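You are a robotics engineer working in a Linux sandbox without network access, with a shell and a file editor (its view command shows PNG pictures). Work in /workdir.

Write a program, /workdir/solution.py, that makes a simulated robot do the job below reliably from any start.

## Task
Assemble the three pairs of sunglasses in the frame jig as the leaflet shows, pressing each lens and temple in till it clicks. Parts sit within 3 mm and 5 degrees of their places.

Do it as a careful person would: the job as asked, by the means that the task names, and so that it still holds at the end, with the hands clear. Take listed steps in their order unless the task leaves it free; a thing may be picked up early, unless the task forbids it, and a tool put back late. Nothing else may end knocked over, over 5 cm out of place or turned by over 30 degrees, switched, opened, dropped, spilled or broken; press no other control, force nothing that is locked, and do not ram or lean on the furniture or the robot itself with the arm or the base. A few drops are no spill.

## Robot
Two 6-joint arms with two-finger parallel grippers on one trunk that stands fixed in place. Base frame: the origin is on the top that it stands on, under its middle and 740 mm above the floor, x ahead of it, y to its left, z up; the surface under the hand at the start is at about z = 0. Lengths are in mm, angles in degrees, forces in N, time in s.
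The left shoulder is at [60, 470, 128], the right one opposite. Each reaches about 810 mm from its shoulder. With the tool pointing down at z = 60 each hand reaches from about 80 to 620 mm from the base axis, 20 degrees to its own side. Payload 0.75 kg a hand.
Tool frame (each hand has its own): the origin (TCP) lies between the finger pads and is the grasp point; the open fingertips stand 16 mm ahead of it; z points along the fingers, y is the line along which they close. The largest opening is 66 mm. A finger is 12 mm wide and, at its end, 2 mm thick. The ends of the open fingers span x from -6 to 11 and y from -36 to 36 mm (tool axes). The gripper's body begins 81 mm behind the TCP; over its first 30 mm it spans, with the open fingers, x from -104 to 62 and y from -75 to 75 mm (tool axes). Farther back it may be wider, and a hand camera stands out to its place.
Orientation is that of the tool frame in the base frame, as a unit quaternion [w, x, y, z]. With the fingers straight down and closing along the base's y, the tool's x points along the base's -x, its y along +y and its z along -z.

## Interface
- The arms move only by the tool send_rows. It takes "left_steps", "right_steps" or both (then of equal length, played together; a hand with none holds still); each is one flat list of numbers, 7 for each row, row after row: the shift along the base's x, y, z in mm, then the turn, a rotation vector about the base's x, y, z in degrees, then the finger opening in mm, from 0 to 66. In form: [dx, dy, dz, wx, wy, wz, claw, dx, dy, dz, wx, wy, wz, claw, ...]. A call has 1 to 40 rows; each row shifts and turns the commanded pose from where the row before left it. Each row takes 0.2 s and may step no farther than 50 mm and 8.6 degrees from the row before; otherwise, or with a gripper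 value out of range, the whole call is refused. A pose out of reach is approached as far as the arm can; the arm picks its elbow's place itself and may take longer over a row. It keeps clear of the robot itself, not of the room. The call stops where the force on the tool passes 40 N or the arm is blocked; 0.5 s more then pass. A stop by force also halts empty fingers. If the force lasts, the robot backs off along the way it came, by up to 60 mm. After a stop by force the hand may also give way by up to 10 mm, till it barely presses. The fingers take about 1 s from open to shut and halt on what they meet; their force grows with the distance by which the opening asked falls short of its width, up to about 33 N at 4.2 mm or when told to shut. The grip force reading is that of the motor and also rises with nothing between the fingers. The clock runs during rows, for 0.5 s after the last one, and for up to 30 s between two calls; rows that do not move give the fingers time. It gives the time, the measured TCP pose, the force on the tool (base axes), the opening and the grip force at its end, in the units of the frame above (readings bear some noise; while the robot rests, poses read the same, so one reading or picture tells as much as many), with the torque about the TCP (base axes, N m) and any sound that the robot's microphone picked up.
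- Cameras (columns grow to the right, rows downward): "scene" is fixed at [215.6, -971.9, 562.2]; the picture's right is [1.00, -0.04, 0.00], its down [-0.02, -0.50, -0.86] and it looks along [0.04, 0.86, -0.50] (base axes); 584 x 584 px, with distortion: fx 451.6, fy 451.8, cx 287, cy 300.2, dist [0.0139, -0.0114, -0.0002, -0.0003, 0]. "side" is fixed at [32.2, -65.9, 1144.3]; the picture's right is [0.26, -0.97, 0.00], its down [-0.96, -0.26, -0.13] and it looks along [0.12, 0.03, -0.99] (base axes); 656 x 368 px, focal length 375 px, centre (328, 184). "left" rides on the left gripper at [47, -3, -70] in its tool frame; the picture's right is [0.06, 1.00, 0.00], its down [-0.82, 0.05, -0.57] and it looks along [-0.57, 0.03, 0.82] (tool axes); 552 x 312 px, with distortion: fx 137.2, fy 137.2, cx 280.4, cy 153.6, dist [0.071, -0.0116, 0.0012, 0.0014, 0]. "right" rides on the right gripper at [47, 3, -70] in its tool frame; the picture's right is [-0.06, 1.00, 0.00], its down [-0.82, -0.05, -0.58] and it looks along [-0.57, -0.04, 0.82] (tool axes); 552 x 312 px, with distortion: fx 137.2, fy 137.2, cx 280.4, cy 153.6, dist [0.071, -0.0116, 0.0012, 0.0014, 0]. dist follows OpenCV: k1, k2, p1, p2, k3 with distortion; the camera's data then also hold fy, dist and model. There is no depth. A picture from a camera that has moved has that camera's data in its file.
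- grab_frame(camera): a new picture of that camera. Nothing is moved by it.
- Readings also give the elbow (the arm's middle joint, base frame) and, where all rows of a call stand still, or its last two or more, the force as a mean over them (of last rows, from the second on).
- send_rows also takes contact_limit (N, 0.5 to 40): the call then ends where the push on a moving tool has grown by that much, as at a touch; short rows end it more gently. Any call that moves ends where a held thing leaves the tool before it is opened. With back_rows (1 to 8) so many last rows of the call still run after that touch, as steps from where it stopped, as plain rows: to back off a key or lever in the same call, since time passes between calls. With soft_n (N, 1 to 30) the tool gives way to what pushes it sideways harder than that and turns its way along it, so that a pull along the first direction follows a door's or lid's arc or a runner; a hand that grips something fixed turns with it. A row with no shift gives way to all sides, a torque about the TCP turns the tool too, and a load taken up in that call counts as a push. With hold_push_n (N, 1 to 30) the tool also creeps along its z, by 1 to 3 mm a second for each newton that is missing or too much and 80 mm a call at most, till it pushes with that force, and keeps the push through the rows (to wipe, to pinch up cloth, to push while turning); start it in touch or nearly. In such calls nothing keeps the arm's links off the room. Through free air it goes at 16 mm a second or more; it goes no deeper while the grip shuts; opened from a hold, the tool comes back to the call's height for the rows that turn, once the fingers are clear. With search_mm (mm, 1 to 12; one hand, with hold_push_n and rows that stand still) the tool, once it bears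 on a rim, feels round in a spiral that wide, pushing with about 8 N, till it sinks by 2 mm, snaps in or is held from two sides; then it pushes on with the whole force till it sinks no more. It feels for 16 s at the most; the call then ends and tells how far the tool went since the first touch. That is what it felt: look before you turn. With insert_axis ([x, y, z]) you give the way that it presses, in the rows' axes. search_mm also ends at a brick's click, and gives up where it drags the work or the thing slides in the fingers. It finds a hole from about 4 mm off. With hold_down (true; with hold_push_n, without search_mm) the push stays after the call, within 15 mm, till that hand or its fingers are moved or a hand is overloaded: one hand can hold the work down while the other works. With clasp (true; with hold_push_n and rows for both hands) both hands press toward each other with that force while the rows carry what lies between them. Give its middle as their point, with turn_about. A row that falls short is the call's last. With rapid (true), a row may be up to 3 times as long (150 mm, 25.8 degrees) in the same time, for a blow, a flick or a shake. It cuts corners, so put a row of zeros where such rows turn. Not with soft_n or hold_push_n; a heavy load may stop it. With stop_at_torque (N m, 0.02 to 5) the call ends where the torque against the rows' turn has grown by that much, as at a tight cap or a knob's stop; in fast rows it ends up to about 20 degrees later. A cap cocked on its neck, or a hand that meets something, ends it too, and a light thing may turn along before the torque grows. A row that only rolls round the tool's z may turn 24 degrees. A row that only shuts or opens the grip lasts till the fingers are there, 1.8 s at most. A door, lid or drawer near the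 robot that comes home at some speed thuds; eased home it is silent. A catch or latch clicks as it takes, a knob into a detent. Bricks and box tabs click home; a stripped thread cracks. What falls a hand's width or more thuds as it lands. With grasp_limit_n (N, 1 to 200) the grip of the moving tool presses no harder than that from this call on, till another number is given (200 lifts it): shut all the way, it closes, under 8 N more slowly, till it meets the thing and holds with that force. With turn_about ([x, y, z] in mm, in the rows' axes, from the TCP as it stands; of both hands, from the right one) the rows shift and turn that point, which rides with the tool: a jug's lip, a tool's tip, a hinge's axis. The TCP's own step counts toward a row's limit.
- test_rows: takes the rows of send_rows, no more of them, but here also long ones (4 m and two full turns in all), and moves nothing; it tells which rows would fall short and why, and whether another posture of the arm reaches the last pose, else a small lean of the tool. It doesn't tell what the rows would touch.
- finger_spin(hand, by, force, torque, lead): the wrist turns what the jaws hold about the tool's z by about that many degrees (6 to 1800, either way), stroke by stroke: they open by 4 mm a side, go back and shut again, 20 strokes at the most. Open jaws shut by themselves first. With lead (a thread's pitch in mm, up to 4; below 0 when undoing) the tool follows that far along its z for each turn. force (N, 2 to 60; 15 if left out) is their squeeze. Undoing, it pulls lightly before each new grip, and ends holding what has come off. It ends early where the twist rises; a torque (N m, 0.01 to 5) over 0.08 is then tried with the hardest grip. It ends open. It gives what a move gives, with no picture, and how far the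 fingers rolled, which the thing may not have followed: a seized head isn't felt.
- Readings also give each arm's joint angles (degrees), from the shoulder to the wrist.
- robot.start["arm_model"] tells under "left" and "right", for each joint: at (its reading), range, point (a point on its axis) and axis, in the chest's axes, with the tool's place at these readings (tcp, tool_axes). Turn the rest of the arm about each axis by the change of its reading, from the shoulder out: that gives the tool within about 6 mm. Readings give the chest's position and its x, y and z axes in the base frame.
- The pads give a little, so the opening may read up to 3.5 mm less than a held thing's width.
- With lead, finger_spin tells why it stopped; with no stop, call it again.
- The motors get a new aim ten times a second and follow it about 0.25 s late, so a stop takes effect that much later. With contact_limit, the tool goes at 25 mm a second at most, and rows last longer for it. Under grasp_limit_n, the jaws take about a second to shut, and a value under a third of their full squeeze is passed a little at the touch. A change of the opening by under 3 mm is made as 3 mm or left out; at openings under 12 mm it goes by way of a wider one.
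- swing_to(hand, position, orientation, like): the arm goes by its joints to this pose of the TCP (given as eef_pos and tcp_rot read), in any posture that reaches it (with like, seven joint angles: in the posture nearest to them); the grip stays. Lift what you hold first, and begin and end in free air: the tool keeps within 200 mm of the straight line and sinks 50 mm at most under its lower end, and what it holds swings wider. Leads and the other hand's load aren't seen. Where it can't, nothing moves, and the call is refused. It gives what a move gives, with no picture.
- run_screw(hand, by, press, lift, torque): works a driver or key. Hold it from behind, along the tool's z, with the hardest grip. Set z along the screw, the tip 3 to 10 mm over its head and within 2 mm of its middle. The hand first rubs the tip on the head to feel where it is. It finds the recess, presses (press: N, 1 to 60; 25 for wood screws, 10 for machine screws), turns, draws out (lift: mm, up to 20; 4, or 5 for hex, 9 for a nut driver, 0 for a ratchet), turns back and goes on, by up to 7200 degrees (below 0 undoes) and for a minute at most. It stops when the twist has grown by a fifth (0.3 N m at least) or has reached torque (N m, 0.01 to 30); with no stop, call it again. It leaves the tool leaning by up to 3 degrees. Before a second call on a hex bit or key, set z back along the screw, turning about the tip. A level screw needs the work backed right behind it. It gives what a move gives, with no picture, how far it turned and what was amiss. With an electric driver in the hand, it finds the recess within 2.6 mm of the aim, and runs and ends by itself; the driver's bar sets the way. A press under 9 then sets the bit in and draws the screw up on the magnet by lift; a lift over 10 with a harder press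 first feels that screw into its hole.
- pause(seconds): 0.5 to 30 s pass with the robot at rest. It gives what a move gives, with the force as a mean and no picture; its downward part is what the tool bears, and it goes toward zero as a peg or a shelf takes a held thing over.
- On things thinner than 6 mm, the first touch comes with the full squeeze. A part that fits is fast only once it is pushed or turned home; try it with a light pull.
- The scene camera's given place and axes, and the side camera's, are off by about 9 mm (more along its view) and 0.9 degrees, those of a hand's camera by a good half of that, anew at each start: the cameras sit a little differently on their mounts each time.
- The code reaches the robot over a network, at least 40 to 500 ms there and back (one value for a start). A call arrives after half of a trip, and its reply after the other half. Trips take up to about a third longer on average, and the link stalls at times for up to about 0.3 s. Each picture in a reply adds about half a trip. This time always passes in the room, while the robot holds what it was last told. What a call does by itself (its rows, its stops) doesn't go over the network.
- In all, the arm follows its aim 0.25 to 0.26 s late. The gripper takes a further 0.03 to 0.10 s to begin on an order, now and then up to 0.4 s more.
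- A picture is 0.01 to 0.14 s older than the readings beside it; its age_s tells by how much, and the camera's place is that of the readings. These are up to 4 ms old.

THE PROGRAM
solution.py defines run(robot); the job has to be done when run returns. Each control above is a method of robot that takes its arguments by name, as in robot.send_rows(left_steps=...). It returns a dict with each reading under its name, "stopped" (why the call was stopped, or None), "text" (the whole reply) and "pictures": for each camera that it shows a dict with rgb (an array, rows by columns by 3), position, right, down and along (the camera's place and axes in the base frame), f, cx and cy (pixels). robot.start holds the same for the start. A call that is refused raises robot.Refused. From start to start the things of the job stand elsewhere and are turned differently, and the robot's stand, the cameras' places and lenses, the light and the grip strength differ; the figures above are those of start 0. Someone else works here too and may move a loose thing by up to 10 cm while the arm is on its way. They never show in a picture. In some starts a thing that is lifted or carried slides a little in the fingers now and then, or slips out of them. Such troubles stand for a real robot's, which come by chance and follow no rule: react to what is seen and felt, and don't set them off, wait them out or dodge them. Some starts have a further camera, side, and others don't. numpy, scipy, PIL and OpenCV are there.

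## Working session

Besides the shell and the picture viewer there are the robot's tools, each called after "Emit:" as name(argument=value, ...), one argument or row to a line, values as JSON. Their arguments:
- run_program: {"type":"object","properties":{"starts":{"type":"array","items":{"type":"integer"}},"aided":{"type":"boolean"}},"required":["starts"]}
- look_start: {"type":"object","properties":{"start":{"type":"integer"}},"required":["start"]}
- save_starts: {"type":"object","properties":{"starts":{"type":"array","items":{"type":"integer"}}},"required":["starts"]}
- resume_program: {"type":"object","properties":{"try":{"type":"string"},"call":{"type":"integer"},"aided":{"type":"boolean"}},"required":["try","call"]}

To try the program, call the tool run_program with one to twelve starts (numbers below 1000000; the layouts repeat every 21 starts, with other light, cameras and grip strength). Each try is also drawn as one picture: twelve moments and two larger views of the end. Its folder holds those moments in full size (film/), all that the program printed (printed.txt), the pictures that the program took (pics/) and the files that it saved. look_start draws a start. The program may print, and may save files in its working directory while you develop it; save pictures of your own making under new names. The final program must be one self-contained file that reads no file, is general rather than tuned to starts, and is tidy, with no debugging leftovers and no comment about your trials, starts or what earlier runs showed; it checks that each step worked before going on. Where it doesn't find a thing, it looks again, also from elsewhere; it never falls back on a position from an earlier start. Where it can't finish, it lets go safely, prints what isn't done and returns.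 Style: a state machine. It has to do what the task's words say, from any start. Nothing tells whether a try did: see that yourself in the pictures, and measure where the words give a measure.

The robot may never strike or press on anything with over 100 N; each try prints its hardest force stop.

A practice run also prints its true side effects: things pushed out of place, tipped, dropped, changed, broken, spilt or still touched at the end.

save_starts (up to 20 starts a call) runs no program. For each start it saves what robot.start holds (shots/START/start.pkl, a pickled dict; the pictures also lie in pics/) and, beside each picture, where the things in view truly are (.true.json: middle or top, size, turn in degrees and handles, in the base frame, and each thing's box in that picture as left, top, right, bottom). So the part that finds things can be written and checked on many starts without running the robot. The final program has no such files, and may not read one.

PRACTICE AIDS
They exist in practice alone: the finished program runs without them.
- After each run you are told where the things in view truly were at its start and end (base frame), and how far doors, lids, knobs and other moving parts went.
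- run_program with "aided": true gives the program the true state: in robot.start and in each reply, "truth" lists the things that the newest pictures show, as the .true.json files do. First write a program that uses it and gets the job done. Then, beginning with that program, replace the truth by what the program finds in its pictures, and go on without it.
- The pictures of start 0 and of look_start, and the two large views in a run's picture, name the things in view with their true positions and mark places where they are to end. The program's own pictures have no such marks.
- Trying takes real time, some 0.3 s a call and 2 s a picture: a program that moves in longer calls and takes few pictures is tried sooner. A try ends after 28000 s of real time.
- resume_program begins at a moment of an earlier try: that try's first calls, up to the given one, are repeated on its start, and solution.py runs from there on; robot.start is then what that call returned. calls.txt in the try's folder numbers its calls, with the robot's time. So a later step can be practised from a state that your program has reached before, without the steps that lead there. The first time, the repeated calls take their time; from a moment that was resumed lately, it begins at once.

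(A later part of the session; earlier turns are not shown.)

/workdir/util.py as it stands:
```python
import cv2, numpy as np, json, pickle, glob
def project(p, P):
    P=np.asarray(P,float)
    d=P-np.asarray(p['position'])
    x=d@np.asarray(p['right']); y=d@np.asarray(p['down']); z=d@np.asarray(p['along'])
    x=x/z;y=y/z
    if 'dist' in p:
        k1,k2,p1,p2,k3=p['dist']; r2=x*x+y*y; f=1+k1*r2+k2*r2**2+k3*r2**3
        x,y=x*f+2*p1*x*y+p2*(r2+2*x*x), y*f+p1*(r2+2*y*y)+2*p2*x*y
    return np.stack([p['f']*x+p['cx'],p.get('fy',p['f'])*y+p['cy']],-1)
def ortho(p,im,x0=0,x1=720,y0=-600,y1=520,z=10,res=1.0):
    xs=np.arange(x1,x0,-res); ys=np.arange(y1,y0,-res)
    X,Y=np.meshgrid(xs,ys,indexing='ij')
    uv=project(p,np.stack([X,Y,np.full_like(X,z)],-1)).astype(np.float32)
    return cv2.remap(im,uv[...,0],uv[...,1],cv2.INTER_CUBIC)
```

View /workdir/v/side_1.png

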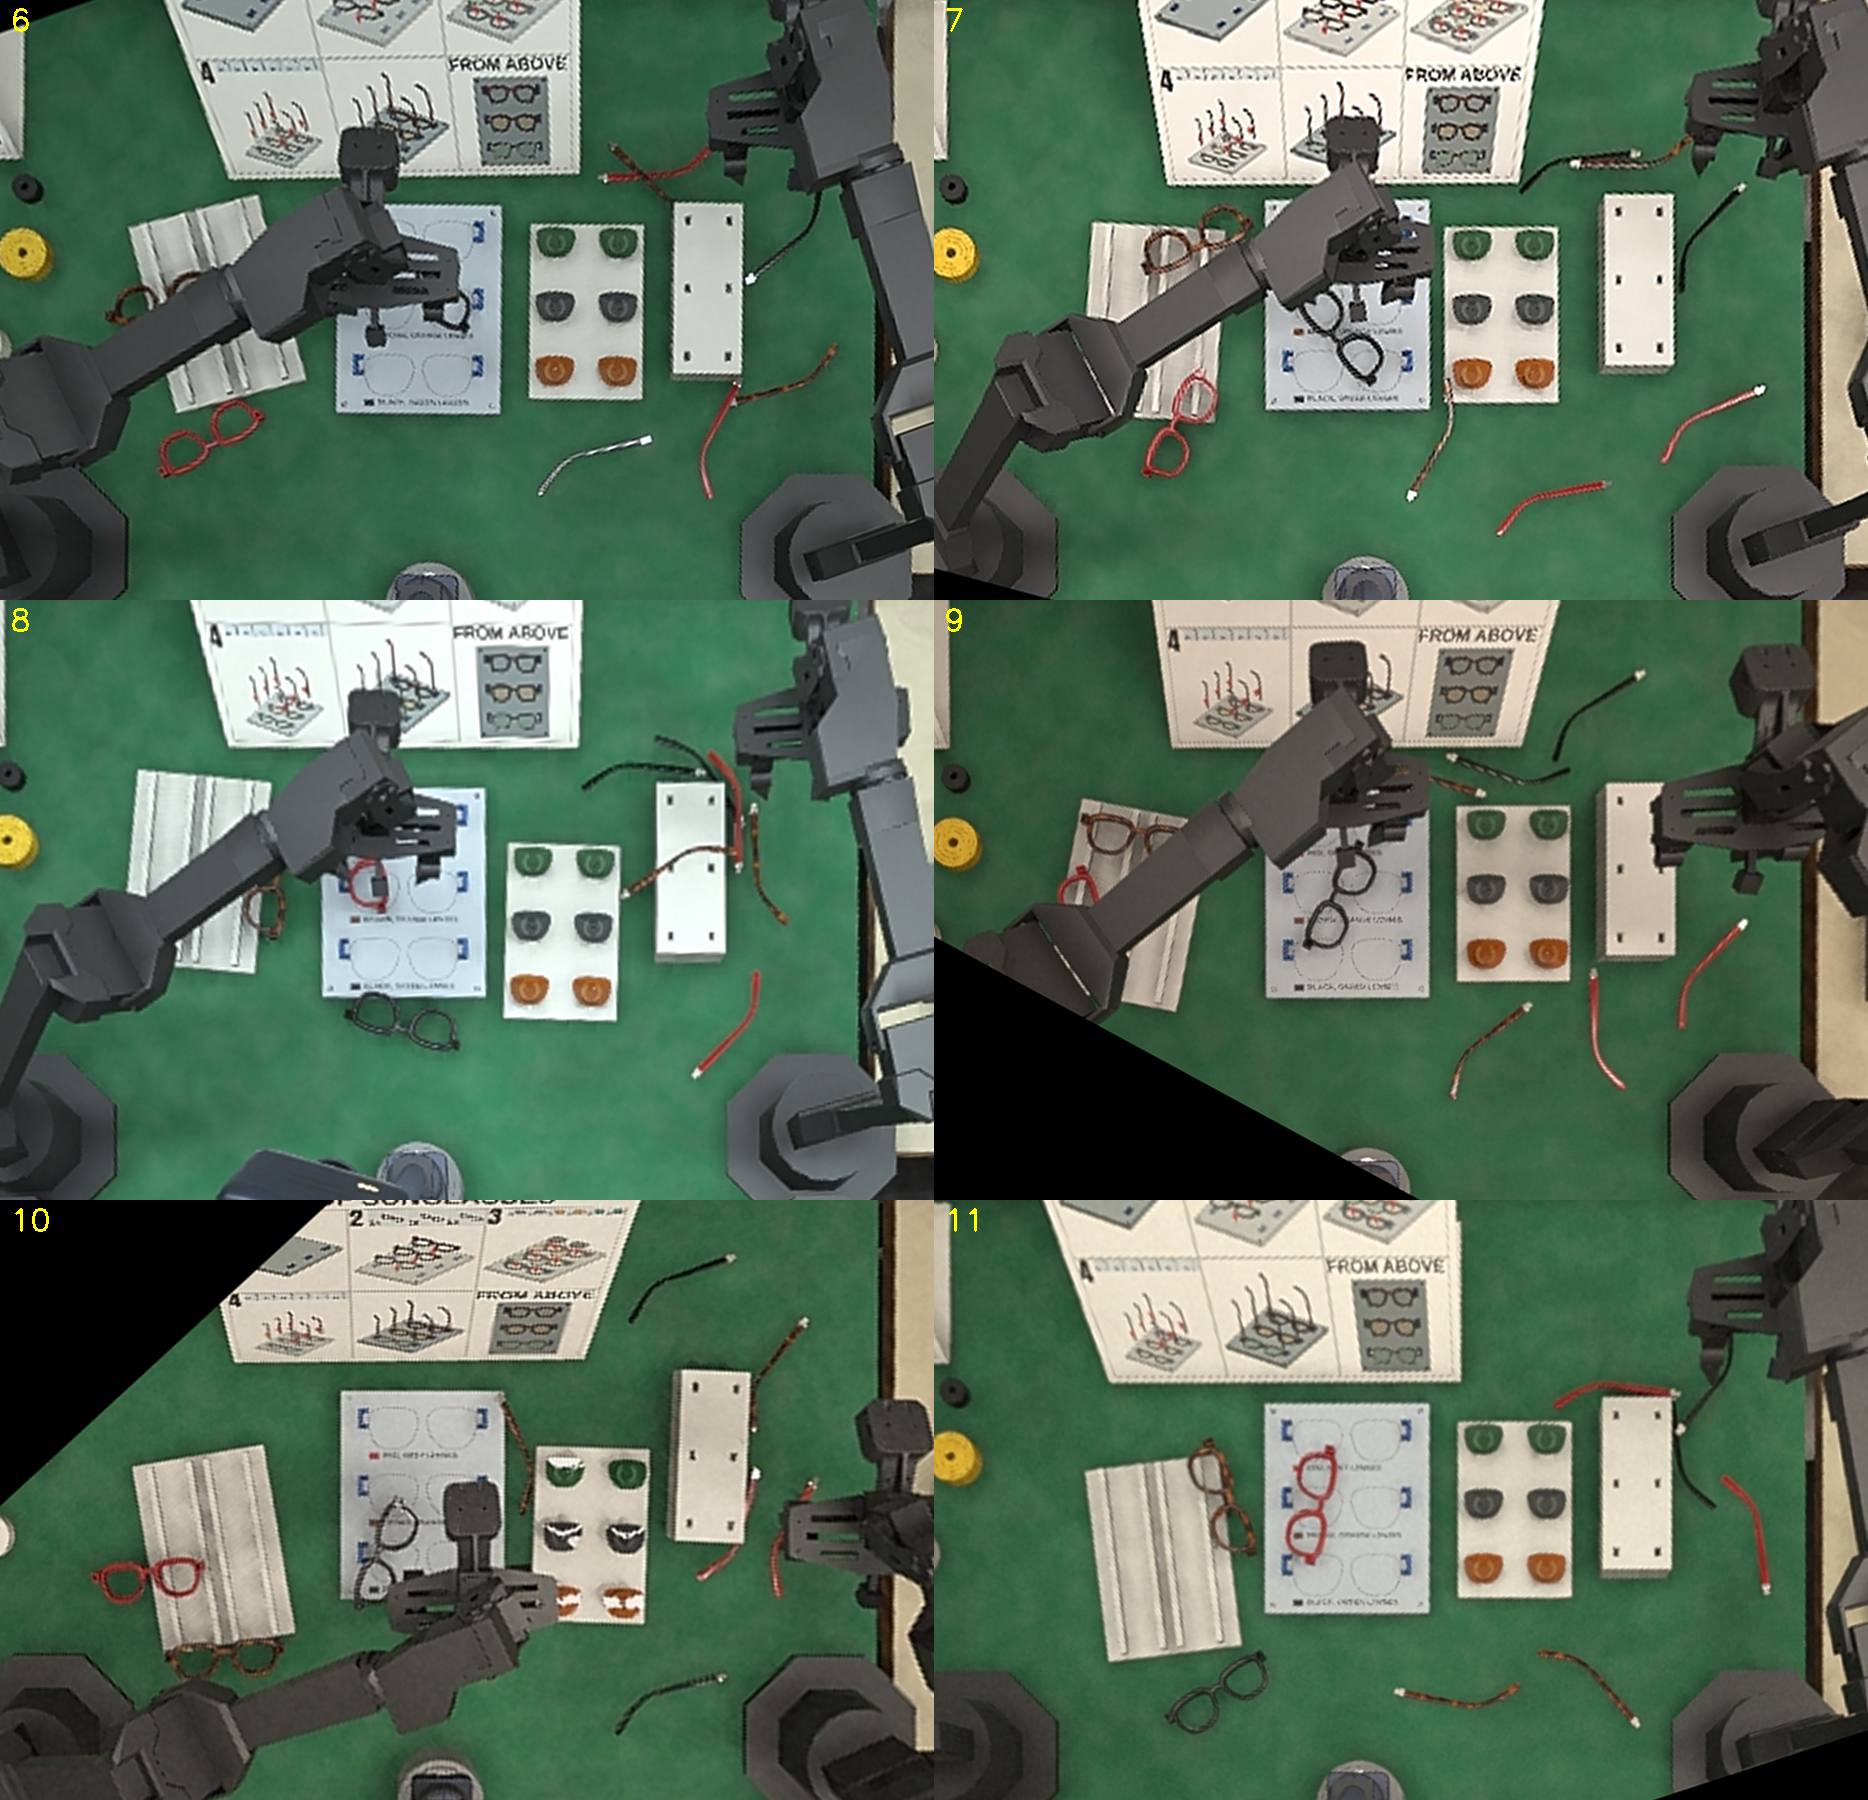

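View /workdir/v/side_2.png

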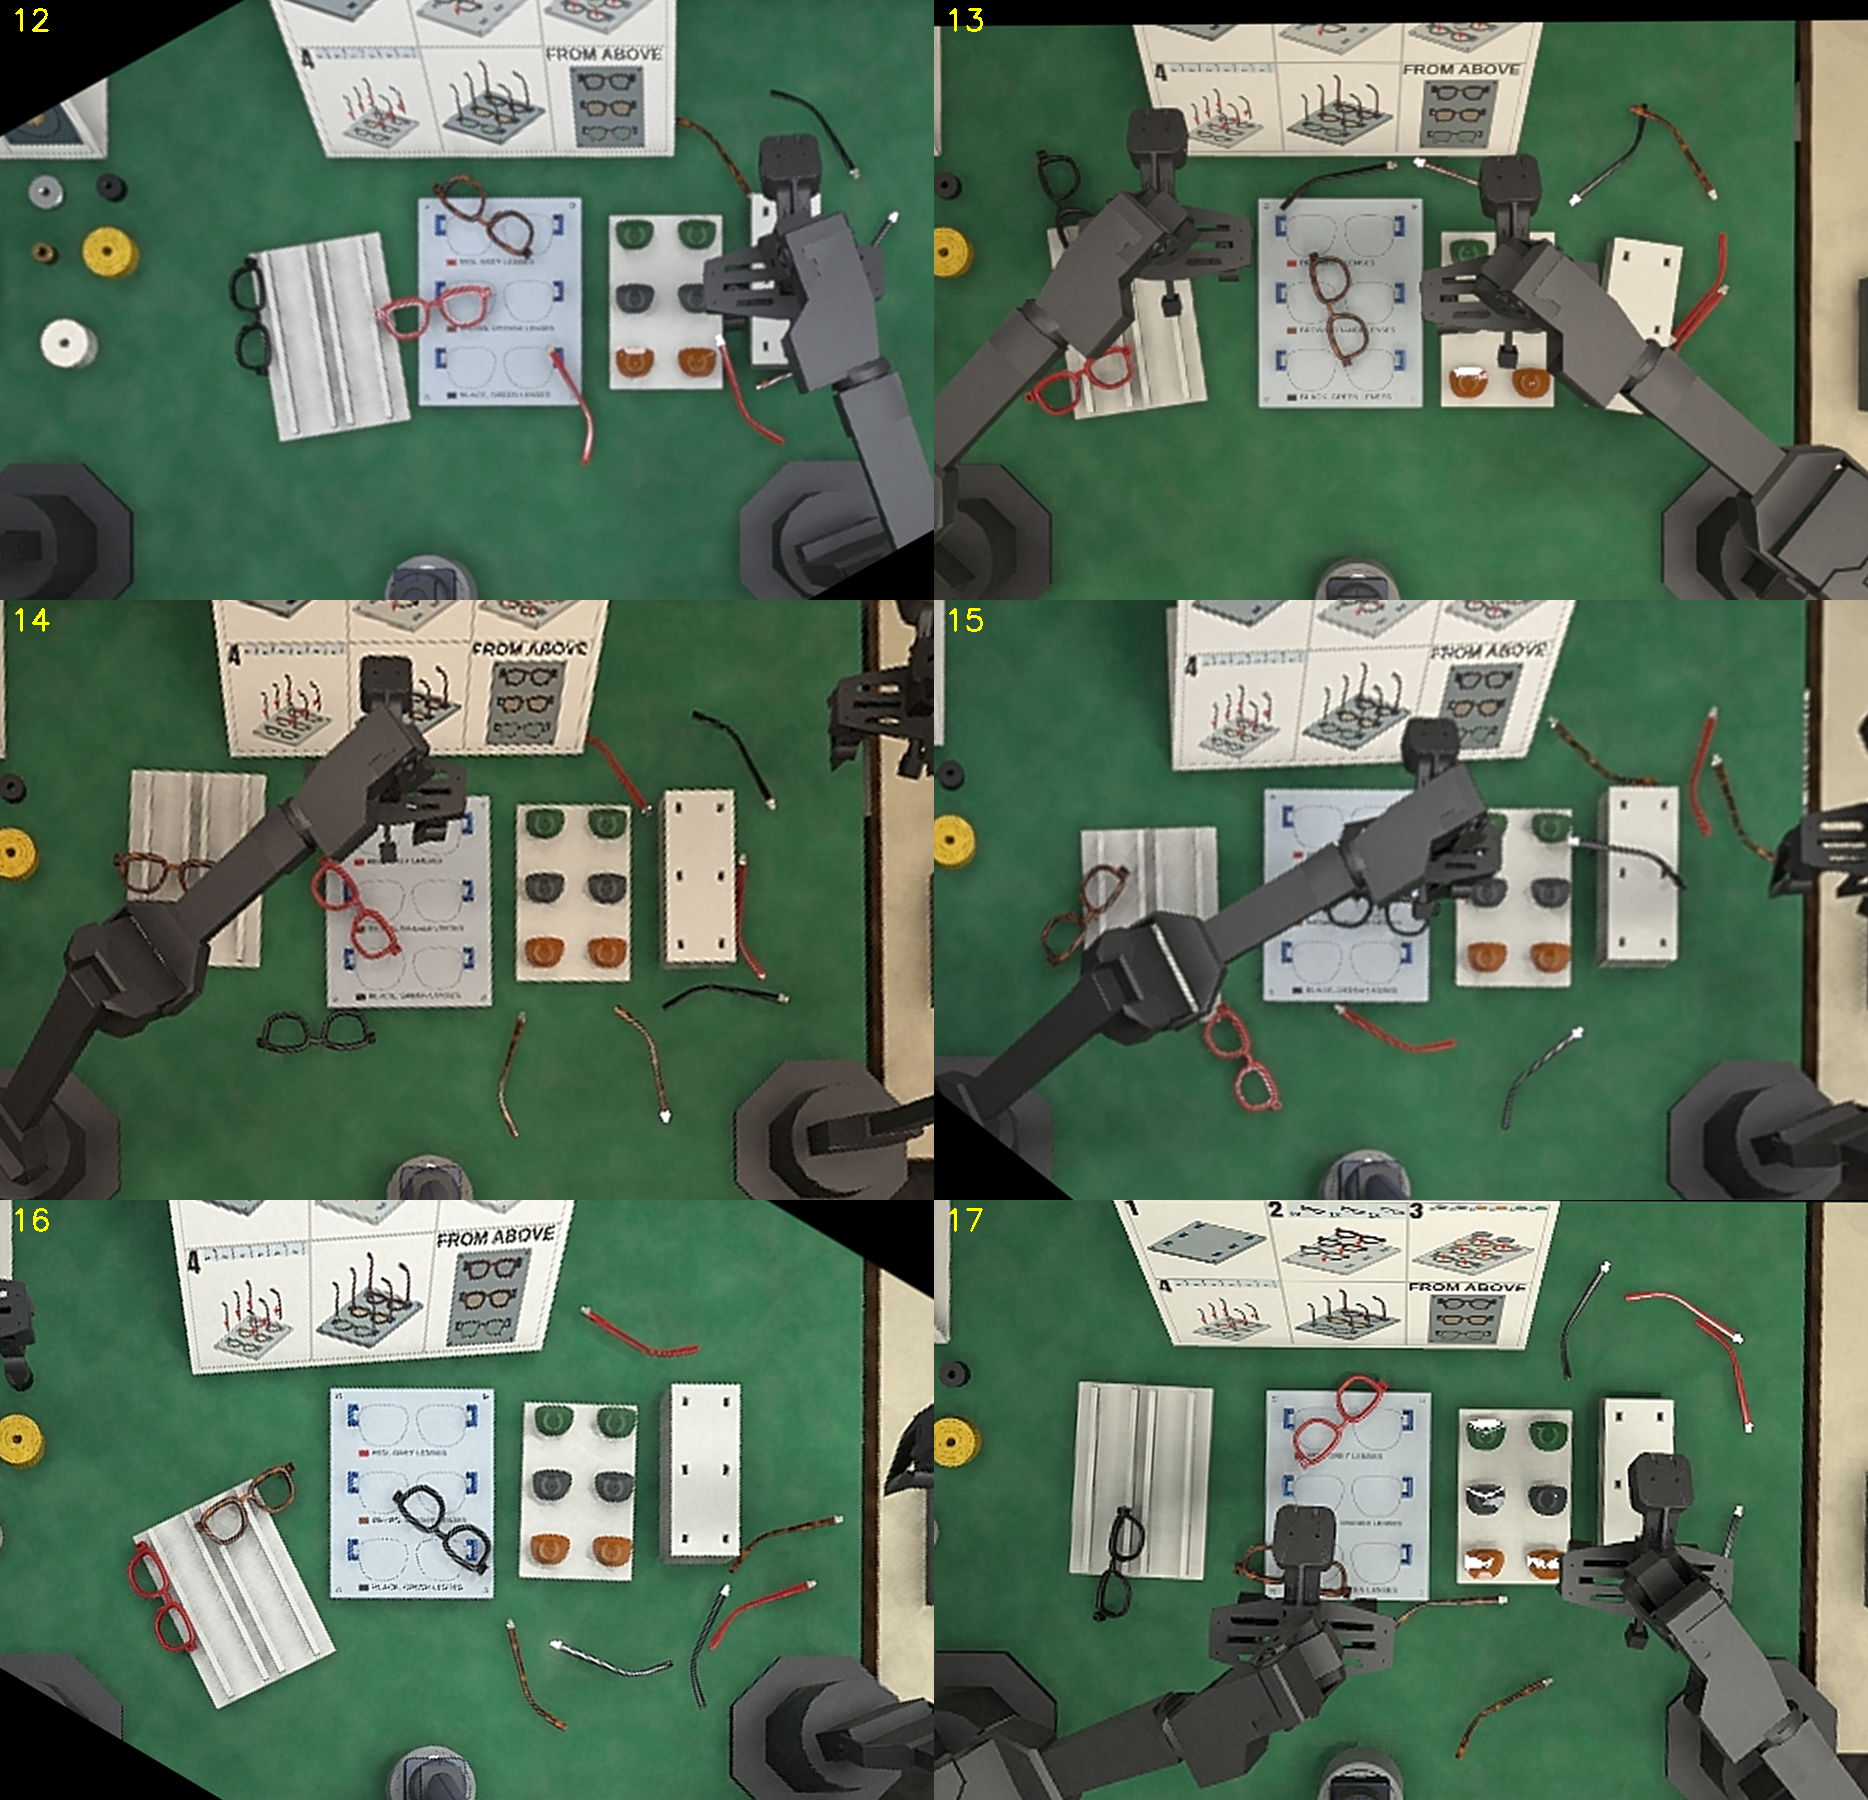

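Emit:
look_start(
  start=1,
)

```text
t: 0.0
left_eef_pos: [396.2, 470.4, 204.6]
left_tcp_rot: [-0.004, 0.001, 1.0, -0.001]
left_force: [0.8, -0.4, 0.4]
left_ft_torque: [0.03, 0.05, -0.01]
left_grip_width: 66.0
left_gripper_force: 0.1
left_joint angles: [-0.1, -3.9, 0.0, 99.1, 0.1, 85.4, -0.2]
left_elbow: [98.9, 470.1, 431.0]
right_eef_pos: [317.9, -493.9, 320.1]
right_tcp_rot: [-0.003, 0.001, 1.0, -0.001]
right_force: [-0.4, 1.1, 0.4]
right_ft_torque: [-0.01, -0.01, -0.02]
right_grip_width: 66.0
right_gripper_force: 0.0
right_joint angles: [-5.2, -16.3, 0.0, 89.4, -0.1, 107.2, -5.2]
right_elbow: [33.0, -468.1, 433.0]
chest position: [0.0, 0.2, 128.1]
chest axes: [[1.0, -0.0002, 0.0], [0.0002, 1.0, 0.0], [0.0, 0.0, 1.0]]
pictures: runs/002_start1/pics/000_scene.png, runs/002_start1/pics/000_right.png, runs/002_start1/pics/000_left.png, runs/002_start1/pics/000_side.png
```

Emit:
save_starts(
  starts=[20,21,22,23,24,25,26,27,28,29,30,31,32,33,34,35,36,37,38,39],
)

```text
shots/20: start.pkl, pics/000_scene.true.json, pics/000_right.true.json, pics/000_left.true.json, pics/000_side.true.json
shots/21: start.pkl, pics/000_scene.true.json, pics/000_right.true.json, pics/000_left.true.json, pics/000_side.true.json
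shots/22: start.pkl, pics/000_scene.true.json, pics/000_right.true.json, pics/000_left.true.json, pics/000_side.true.json
shots/23: start.pkl, pics/000_scene.true.json, pics/000_right.true.json, pics/000_left.true.json, pics/000_side.true.json
shots/24: start.pkl, pics/000_scene.true.json, pics/000_right.true.json, pics/000_left.true.json, pics/000_side.true.json
shots/25: start.pkl, pics/000_scene.true.json, pics/000_right.true.json, pics/000_left.true.json, pics/000_side.true.json
shots/26: start.pkl, pics/000_scene.true.json, pics/000_right.true.json, pics/000_left.true.json, pics/000_side.true.json
shots/27: start.pkl, pics/000_scene.true.json, pics/000_right.true.json, pics/000_left.true.json, pics/000_side.true.json
shots/28: start.pkl, pics/000_scene.true.json, pics/000_right.true.json, pics/000_left.true.json, pics/000_side.true.json
shots/29: start.pkl, pics/000_scene.true.json, pics/000_right.true.json, pics/000_left.true.json, pics/000_side.true.json
shots/30: start.pkl, pics/000_scene.true.json, pics/000_right.true.json, pics/000_left.true.json, pics/000_side.true.json
shots/31: start.pkl, pics/000_scene.true.json, pics/000_right.true.json, pics/000_left.true.json, pics/000_side.true.json
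shots/32: start.pkl, pics/000_scene.true.json, pics/000_right.true.json, pics/000_left.true.json, pics/000_side.true.json
shots/33: start.pkl, pics/000_scene.true.json, pics/000_right.true.json, pics/000_left.true.json, pics/000_side.true.json
shots/34: start.pkl, pics/000_scene.true.json, pics/000_right.true.json, pics/000_left.true.json, pics/000_side.true.json
shots/35: start.pkl, pics/000_scene.true.json, pics/000_right.true.json, pics/000_left.true.json, pics/000_side.true.json
shots/36: start.pkl, pics/000_scene.true.json, pics/000_right.true.json, pics/000_left.true.json, pics/000_side.true.json
shots/37: start.pkl, pics/000_scene.true.json, pics/000_right.true.json, pics/000_left.true.json, pics/000_side.true.json
shots/38: start.pkl, pics/000_scene.true.json, pics/000_right.true.json, pics/000_left.true.json, pics/000_side.true.json
shots/39: start.pkl, pics/000_scene.true.json, pics/000_right.true.json, pics/000_left.true.json, pics/000_side.true.json
```

View /workdir/runs/002_start1/pics/000_side.png

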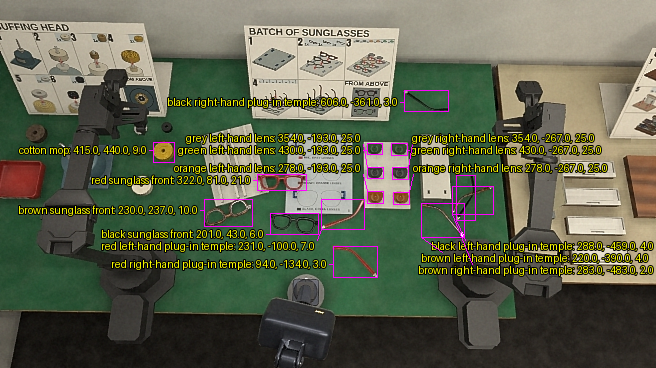

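```bash
cd /workdir && ls shots/*/pics/*side.png | wc -l; python3 -c "
import json,glob
A={}
for i in range(40):
    th={}
    for f in glob.glob(f'/workdir/shots/{i}/pics/*.true.json'):
        for t in json.load(open(f))['things']: th[t['name']]=t
    A[i]=th
names=set(n for th in A.values() for n in th)
print(names)
for i in range(40):
    print(i,[(n.split()[0],t['centre'],t['yaw'],t['tilt']) for n,t in sorted(A[i].items()) if 'sunglass front' in n])
for i in range(21):
    th=dict(A[i]); th.update(A.get(i+21,{}))
    print(i,[(n,t['centre'],t['yaw'],t['size']) for n,t in sorted(th.items()) if n in('temple holder','front rest','grey left-hand lens','frame jig','lens tray')])
"
python3 -c "
from util import *
ims=[]
for i in [18,19,20,1,3,4]:
    p=json.load(open(f'shots/{i}/pics/000_side.json'))
    o=ortho(p,cv2.imread(f'shots/{i}/pics/000_side.png'),res=1.2)
    cv2.putText(o,str(i),(10,30),0,1,(0,255,255),2)
    ims.append(o)
cv2.imwrite(f'v/side_3.png',np.vstack([np.hstack(ims[j:j+2]) for j in (0,2,4)]))
"
```

```text
40
{'red sunglass front', 'grey left-hand lens', 'sunglasses leaflet', 'lens rest', 'temple holder', 'red right-hand plug-in temple', 'cotton mop', 'front rest', 'grey right-hand lens', 'brown sunglass front', 'spacer collar', 'black left-hand plug-in temple', 'brown left-hand plug-in temple', 'brown right-hand plug-in temple', 'green left-hand lens', 'black right-hand plug-in temple', 'black sunglass front', 'green right-hand lens', 'orange left-hand lens', 'orange right-hand lens', 'red left-hand plug-in temple'}
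0 [('black', [256.0, 337.0, 16.0], 17.0, 27), ('brown', [348.0, -28.0, 22.0], 28.0, 3), ('red', [319.0, 95.0, 24.0], -21.0, 13)]
1 [('black', [201.0, 43.0, 6.0], -98.0, 0), ('brown', [230.0, 237.0, 10.0], 113.0, 9), ('red', [322.0, 81.0, 21.0], -89.0, 3)]
2 [('black', [339.0, 246.0, 24.0], 82.0, 0), ('brown', [469.0, 316.0, 16.0], 171.0, 8), ('red', [376.0, -41.0, 23.0], -165.0, 9)]
3 [('black', [311.0, -18.0, 18.0], 175.0, 0), ('brown', [328.0, 274.0, 23.0], -180.0, 20), ('red', [293.0, 81.0, 24.0], 179.0, 15)]
4 [('black', [331.0, 19.0, 18.0], -156.0, 0), ('brown', [352.0, 169.0, 23.0], 139.0, 6), ('red', [112.0, 248.0, 15.0], 152.0, 9)]
5 [('black', [331.0, 372.0, 19.0], 114.0, 11), ('brown', [182.0, 87.0, 13.0], -161.0, 6), ('red', [235.0, 339.0, 21.0], 125.0, 14)]
6 [('black', [376.0, 14.0, 18.0], 58.0, 0), ('brown', [363.0, 322.0, 23.0], 101.0, 15), ('red', [202.0, 273.0, 6.0], 121.0, 0)]
7 [('black', [320.0, 26.0, 18.0], 41.0, 0), ('brown', [430.0, 201.0, 24.0], 114.0, 0), ('red', [208.0, 217.0, 15.0], -30.0, 10)]
8 [('black', [202.0, 19.0, 13.0], 75.0, 11), ('brown', [372.0, 183.0, 12.0], 176.0, 15), ('red', [397.0, 66.0, 22.0], -172.0, 8)]
9 [('black', [345.0, 27.0, 18.0], -28.0, 0), ('brown', [415.0, 268.0, 24.0], -101.0, 0), ('red', [312.0, 332.0, 24.0], -168.0, 0)]
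10 [('black', [283.0, 62.0, 22.0], -21.0, 9), ('brown', [157.0, 255.0, 15.0], -87.0, 12), ('red', [254.0, 345.0, 20.0], -82.0, 12)]
11 [('black', [134.0, 172.0, 6.0], -56.0, 0), ('brown', [363.0, 168.0, 18.0], -159.0, 20), ('red', [358.0, 62.0, 18.0], 170.0, 0)]
12 [('black', [336.0, 223.0, 12.0], -175.0, 13), ('brown', [459.0, -67.0, 18.0], 54.0, 0), ('red', [339.0, -4.0, 22.0], -79.0, 9)]
13 [('black', [475.0, 343.0, 17.0], 21.0, 12), ('brown', [350.0, 21.0, 18.0], 17.0, 0), ('red', [261.0, 323.0, 23.0], -65.0, 14)]
14 [('black', [204.0, 132.0, 6.0], 92.0, 0), ('brown', [384.0, 298.0, 24.0], -97.0, 0), ('red', [340.0, 86.0, 23.0], -141.0, 6)]
15 [('black', [334.0, -17.0, 18.0], -97.0, 0), ('brown', [332.0, 335.0, 19.0], 139.0, 15), ('red', [157.0, 144.0, 10.0], -150.0, 4)]
16 [('black', [314.0, -20.0, 18.0], 50.0, 0), ('brown', [335.0, 213.0, 22.0], -54.0, 19), ('red', [224.0, 322.0, 15.0], -154.0, 23)]
17 [('black', [270.0, 288.0, 24.0], -14.0, 24), ('brown', [266.0, 81.0, 24.0], 78.0, 14), ('red', [448.0, 34.0, 18.0], 136.0, 0)]
18 [('black', [230.0, 160.0, 21.0], -176.0, 28), ('brown', [307.0, -10.0, 18.0], 48.0, 0), ('red', [439.0, 5.0, 22.0], -90.0, 5)]
19 [('black', [339.0, 26.0, 18.0], -20.0, 0), ('brown', [241.0, 214.0, 24.0], -115.0, 0), ('red', [362.0, 323.0, 11.0], 148.0, 10)]
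20 [('black', [189.0, 75.0, 13.0], 143.0, 6), ('brown', [422.0, 171.0, 11.0], -8.0, 8), ('red', [460.0, 357.0, 12.0], 151.0, 8)]
21 [('black', [256.0, 337.0, 16.0], 17.0, 27), ('brown', [348.0, -28.0, 22.0], 28.0, 3), ('red', [319.0, 95.0, 24.0], -21.0, 13)]
22 [('black', [201.0, 43.0, 6.0], -98.0, 0), ('brown', [230.0, 237.0, 10.0], 113.0, 9), ('red', [322.0, 81.0, 21.0], -89.0, 3)]
23 [('black', [339.0, 246.0, 24.0], 82.0, 0), ('brown', [469.0, 316.0, 16.0], 171.0, 8), ('red', [376.0, -41.0, 23.0], -165.0, 9)]
24 [('black', [311.0, -17.0, 18.0], 175.0, 0), ('brown', [328.0, 274.0, 23.0], -180.0, 20), ('red', [293.0, 81.0, 24.0], 179.0, 15)]
25 [('black', [331.0, 20.0, 18.0], -156.0, 0), ('brown', [352.0, 169.0, 23.0], 139.0, 6), ('red', [112.0, 248.0, 15.0], 152.0, 9)]
26 [('black', [331.0, 372.0, 19.0], 114.0, 11), ('brown', [182.0, 87.0, 13.0], -161.0, 6), ('red', [235.0, 339.0, 21.0], 125.0, 14)]
27 [('black', [376.0, 14.0, 18.0], 58.0, 0), ('brown', [363.0, 322.0, 23.0], 101.0, 15), ('red', [202.0, 273.0, 6.0], 121.0, 0)]
28 [('black', [320.0, 26.0, 18.0], 41.0, 0), ('brown', [430.0, 201.0, 24.0], 114.0, 0), ('red', [208.0, 217.0, 15.0], -30.0, 10)]
29 [('black', [202.0, 19.0, 13.0], 75.0, 11), ('brown', [372.0, 183.0, 12.0], 176.0, 15), ('red', [397.0, 66.0, 22.0], -172.0, 8)]
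30 [('black', [345.0, 27.0, 18.0], -28.0, 0), ('brown', [415.0, 268.0, 24.0], -101.0, 0), ('red', [312.0, 332.0, 24.0], -168.0, 0)]
31 [('black', [283.0, 62.0, 22.0], -21.0, 9), ('brown', [157.0, 255.0, 15.0], -87.0, 12), ('red', [254.0, 345.0, 20.0], -82.0, 12)]
32 [('black', [134.0, 172.0, 6.0], -56.0, 0), ('brown', [363.0, 168.0, 18.0], -159.0, 20), ('red', [358.0, 62.0, 18.0], 170.0, 0)]
33 [('black', [336.0, 223.0, 12.0], -175.0, 13), ('brown', [459.0, -67.0, 18.0], 54.0, 0), ('red', [339.0, -4.0, 22.0], -79.0, 9)]
34 [('black', [475.0, 343.0, 17.0], 21.0, 12), ('brown', [350.0, 21.0, 18.0], 17.0, 0), ('red', [261.0, 323.0, 23.0], -65.0, 14)]
35 [('black', [204.0, 132.0, 6.0], 92.0, 0), ('brown', [384.0, 298.0, 24.0], -97.0, 0), ('red', [340.0, 86.0, 23.0], -141.0, 6)]
36 [('black', [334.0, -17.0, 18.0], -97.0, 0), ('brown', [332.0, 335.0, 19.0], 139.0, 15), ('red', [157.0, 144.0, 10.0], -150.0, 4)]
37 [('black', [314.0, -20.0, 18.0], 50.0, 0), ('brown', [335.0, 213.0, 22.0], -54.0, 19), ('red', [224.0, 322.0, 15.0], -154.0, 23)]
38 [('black', [270.0, 288.0, 24.0], -14.0, 24), ('brown', [266.0, 81.0, 24.0], 78.0, 14), ('red', [448.0, 34.0, 18.0], 136.0, 0)]
39 [('black', [230.0, 160.0, 21.0], -176.0, 28), ('brown', [307.0, -10.0, 18.0], 48.0, 0), ('red', [439.0, 5.0, 22.0], -90.0, 5)]
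0 [('front rest', [336.0, 248.0, 9.0], -91.0, [160.0, 230.0, 18.0]), ('grey left-hand lens', [354.0, -143.0, 25.0], -90.0, [46.0, 36.0, 3.0])]
1 [('grey left-hand lens', [354.0, -193.0, 25.0], -90.0, [46.0, 36.0, 3.0])]
2 [('grey left-hand lens', [354.0, -143.0, 25.0], -90.0, [46.0, 36.0, 3.0]), ('temple holder', [375.0, -322.0, 17.0], -90.0, [80.0, 200.0, 34.0])]
3 [('grey left-hand lens', [322.0, -145.0, 25.0], -85.0, [46.0, 36.0, 3.0])]
4 [('grey left-hand lens', [354.0, -143.0, 25.0], -90.0, [46.0, 36.0, 3.0])]
5 [('grey left-hand lens', [351.0, -148.0, 25.0], -90.0, [46.0, 36.0, 3.0]), ('temple holder', [375.0, -322.0, 17.0], -90.0, [80.0, 200.0, 34.0])]
6 [('grey left-hand lens', [354.0, -143.0, 25.0], -90.0, [46.0, 36.0, 3.0]), ('temple holder', [375.0, -322.0, 17.0], -90.0, [80.0, 200.0, 34.0])]
7 [('grey left-hand lens', [343.0, -127.0, 25.0], -90.0, [46.0, 36.0, 3.0]), ('temple holder', [375.0, -322.0, 17.0], -90.0, [80.0, 200.0, 34.0])]
8 [('grey left-hand lens', [310.0, -133.0, 25.0], -92.0, [46.0, 36.0, 3.0]), ('temple holder', [375.0, -322.0, 17.0], -90.0, [80.0, 200.0, 34.0])]
9 [('grey left-hand lens', [354.0, -143.0, 25.0], -90.0, [46.0, 36.0, 3.0]), ('temple holder', [375.0, -322.0, 17.0], -90.0, [80.0, 200.0, 34.0])]
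10 [('grey left-hand lens', [307.0, -145.0, 25.0], -92.0, [46.0, 36.0, 3.0]), ('temple holder', [403.0, -319.0, 17.0], -92.0, [80.0, 200.0, 34.0])]
11 [('grey left-hand lens', [354.0, -143.0, 25.0], -90.0, [46.0, 36.0, 3.0])]
12 [('front rest', [314.0, 127.0, 9.0], -81.0, [160.0, 230.0, 18.0]), ('grey left-hand lens', [354.0, -243.0, 25.0], -90.0, [46.0, 36.0, 3.0])]
13 [('front rest', [341.0, 275.0, 9.0], -82.0, [160.0, 230.0, 18.0]), ('grey left-hand lens', [335.0, -132.0, 25.0], -90.0, [46.0, 36.0, 3.0])]
14 [('grey left-hand lens', [365.0, -141.0, 25.0], -91.0, [46.0, 36.0, 3.0]), ('temple holder', [375.0, -322.0, 17.0], -90.0, [80.0, 200.0, 34.0])]
15 [('grey left-hand lens', [354.0, -143.0, 25.0], -90.0, [46.0, 36.0, 3.0])]
16 [('grey left-hand lens', [360.0, -144.0, 25.0], -92.0, [46.0, 36.0, 3.0])]
17 [('grey left-hand lens', [354.0, -143.0, 25.0], -90.0, [46.0, 36.0, 3.0]), ('temple holder', [375.0, -322.0, 17.0], -90.0, [80.0, 200.0, 34.0])]
18 [('grey left-hand lens', [342.0, -205.0, 25.0], -90.0, [46.0, 36.0, 3.0]), ('temple holder', [321.0, -387.0, 17.0], -93.0, [80.0, 200.0, 34.0])]
19 [('grey left-hand lens', [347.0, -140.0, 25.0], -85.0, [46.0, 36.0, 3.0]), ('temple holder', [375.0, -322.0, 17.0], -90.0, [80.0, 200.0, 34.0])]
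20 [('grey left-hand lens', [344.0, -146.0, 25.0], -93.0, [46.0, 36.0, 3.0])]
```

View /workdir/v/side_3.png

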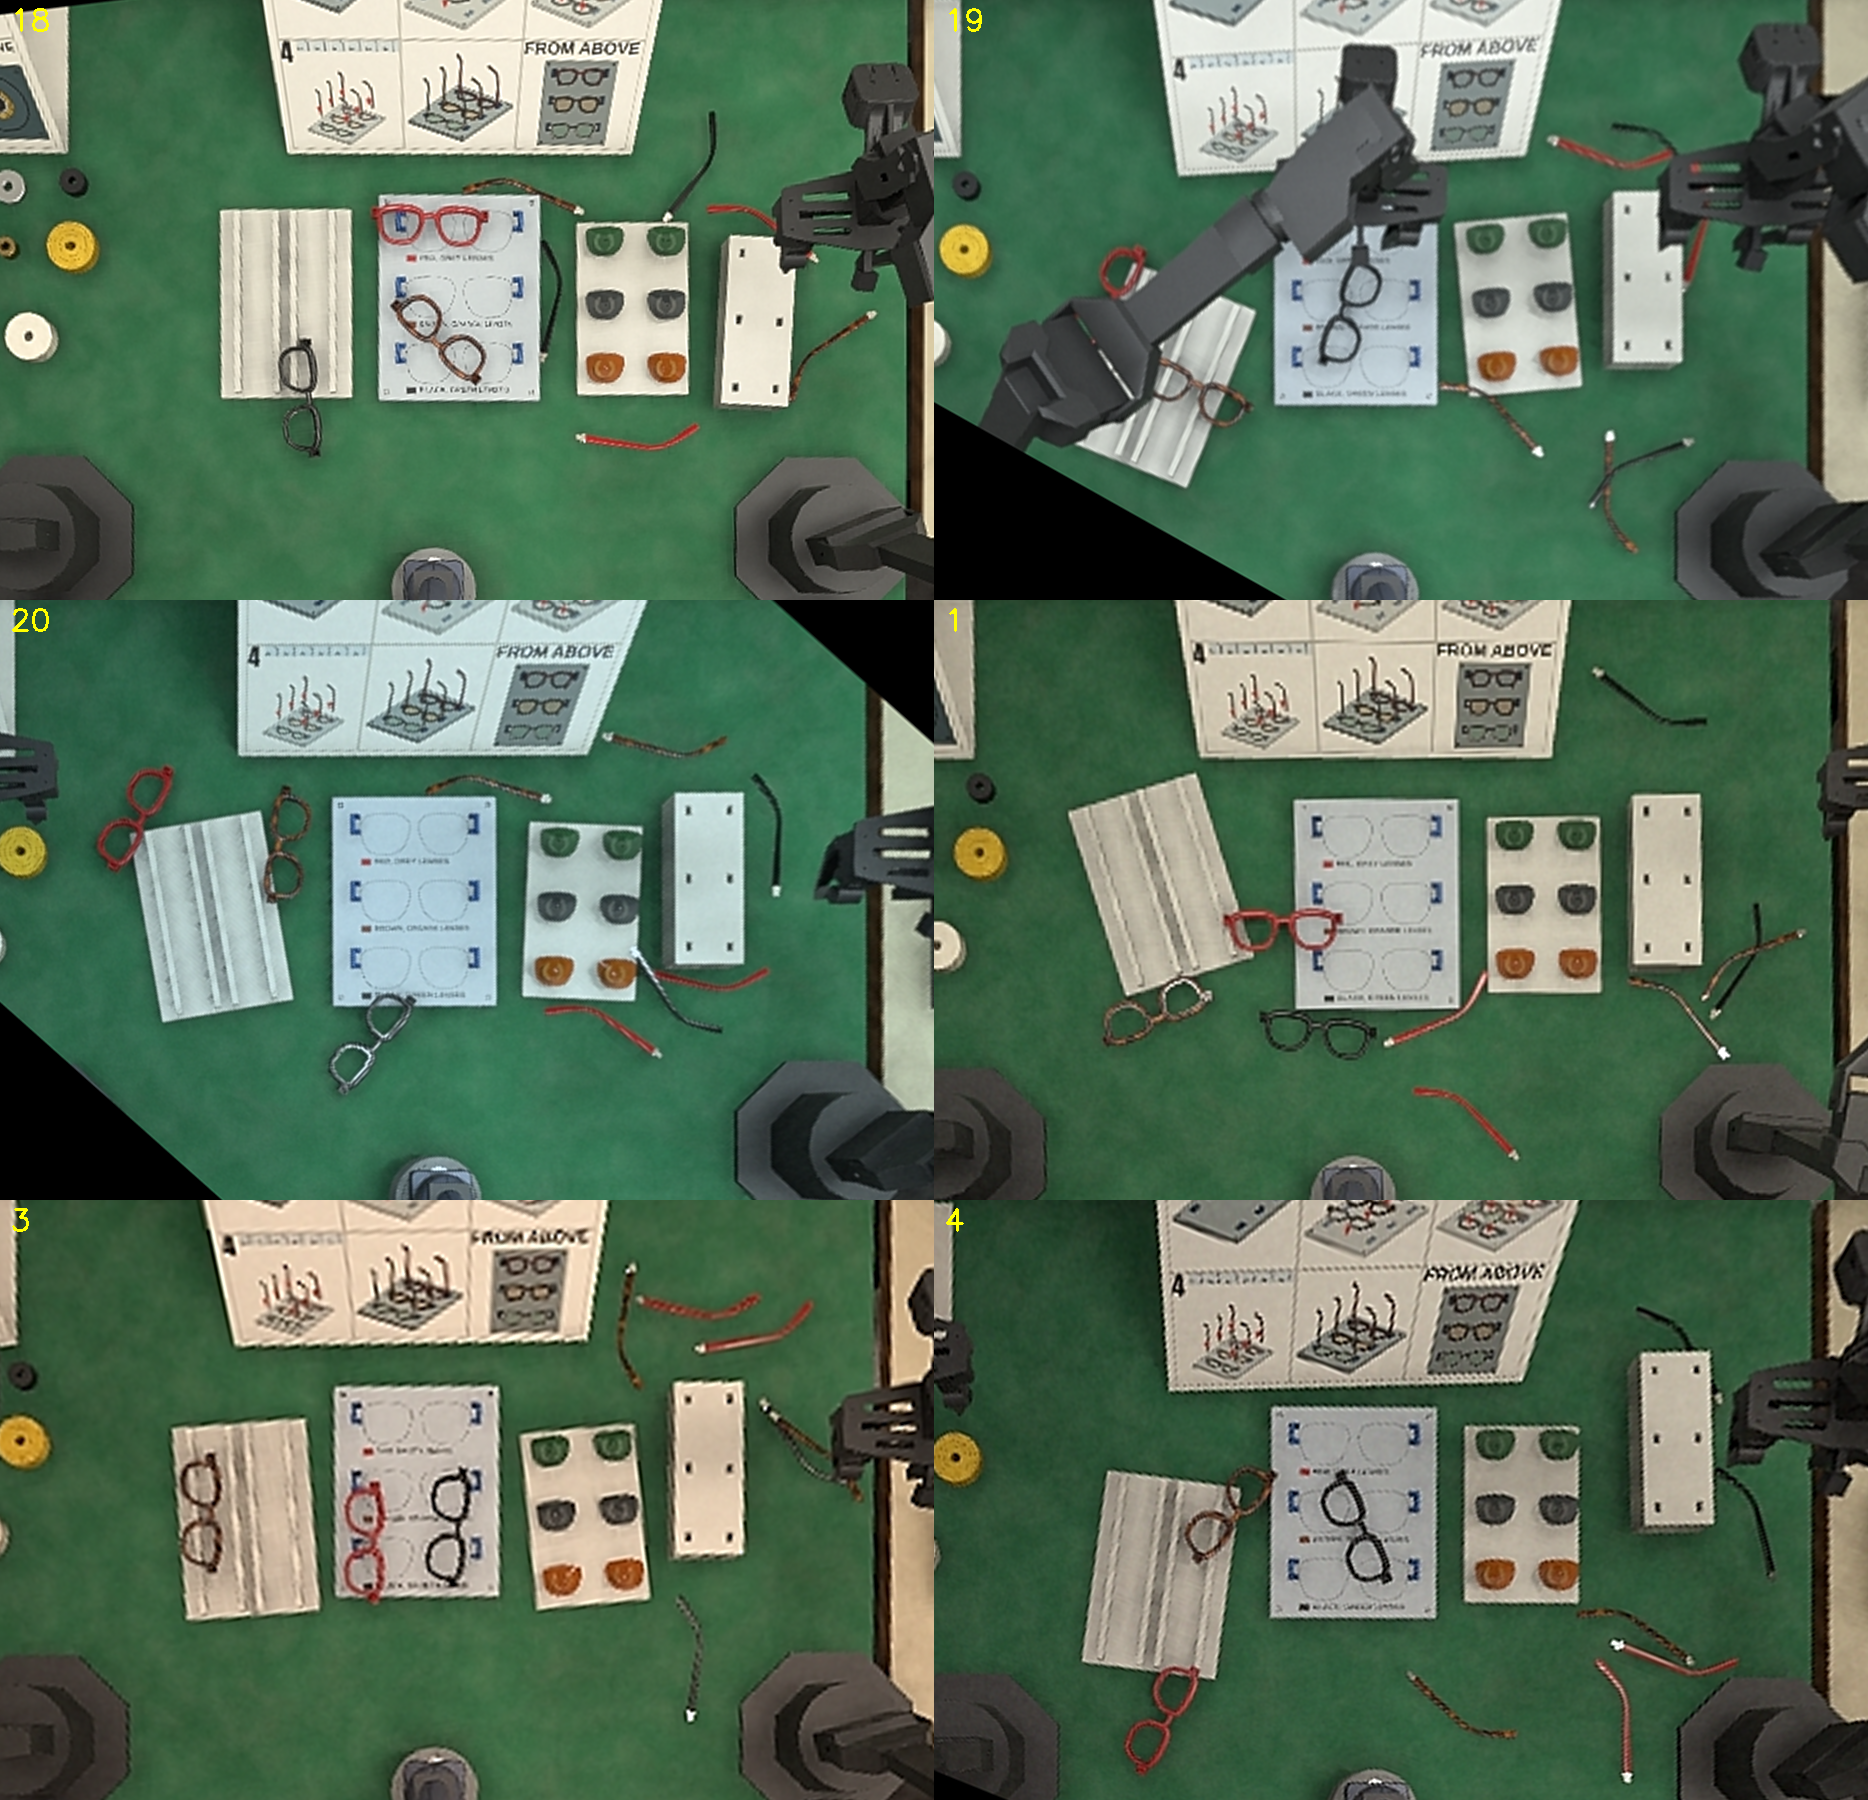

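```bash
cd /workdir && cat > solution.py << 'EOF'
import numpy as np, time, os, pickle
from scipy.spatial.transform import Rotation as Rot
def quat(q): return Rot.from_quat([q[1],q[2],q[3],q[0]]).as_matrix()
DOWN=np.diag([-1.,1,-1])
def run(robot):
    print(os.getcwd(), os.listdir('.'), os.cpu_count())
    print([a for a in dir(robot) if not a.startswith('_')])
    s=robot.start
    print({k:v for k,v in s.items() if k not in('pictures','text','arm_model')})
    cmd={h:(np.array(s[h+'_eef_pos']),quat(s[h+'_tcp_rot'])) for h in('left','right')}
    log=[]
    def move(h,p,R,claw=66):
        p0,R0=cmd[h]; d=np.array(p)-p0; w=Rot.from_matrix(R@R0.T).as_rotvec(degrees=True)
        n=int(max(1,np.ceil(np.linalg.norm(d)/30),np.ceil(np.linalg.norm(w)/7)))
        rows=[float(x) for x in list(d/n)+list(w/n)+[claw]]*n
        t=time.time()
        r=robot.send_rows(**{h+'_steps':rows})
        cmd[h]=(np.array(p,float),R)
        print('move',h,p,'real',round(time.time()-t,2),'pics',list(r.get('pictures',{})))
        print(r['text'])
        return r
    def grab(c):
        t=time.time()
        r=robot.grab_frame(camera=c)
        print('grab',c,round(time.time()-t,2),list(r.keys()))
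        log.append(r)
        return r
    rz=lambda a:Rot.from_euler('z',a,degrees=True).as_matrix()
    ry=lambda a:Rot.from_euler('y',a,degrees=True).as_matrix()
    move('left',[350,300,200],DOWN); r=grab('left'); print(r['text']); print(r.get('truth'))
    move('left',[330,0,200],DOWN); grab('left')
    move('left',[330,0,120],DOWN); grab('left')
    move('left',[330,0,70],DOWN); grab('left')
    move('left',[260,0,60],DOWN); grab('left')
    move('left',[330,0,120],ry(-30)@DOWN); grab('left')
    move('left',[420,0,130],ry(-70)@DOWN); grab('left')
    move('left',[350,250,200],DOWN); grab('left')
    move('right',[350,-200,120],DOWN); grab('right')
    move('right',[350,-180,60],DOWN); grab('right')
    move('right',[200,-130,80],DOWN); grab('right')
    move('right',[200,-130,40],DOWN); grab('right')
    grab('scene'); grab('side')
    pickle.dump(log,open('log.pkl','wb'))
EOF
```

```text
(no output)
```

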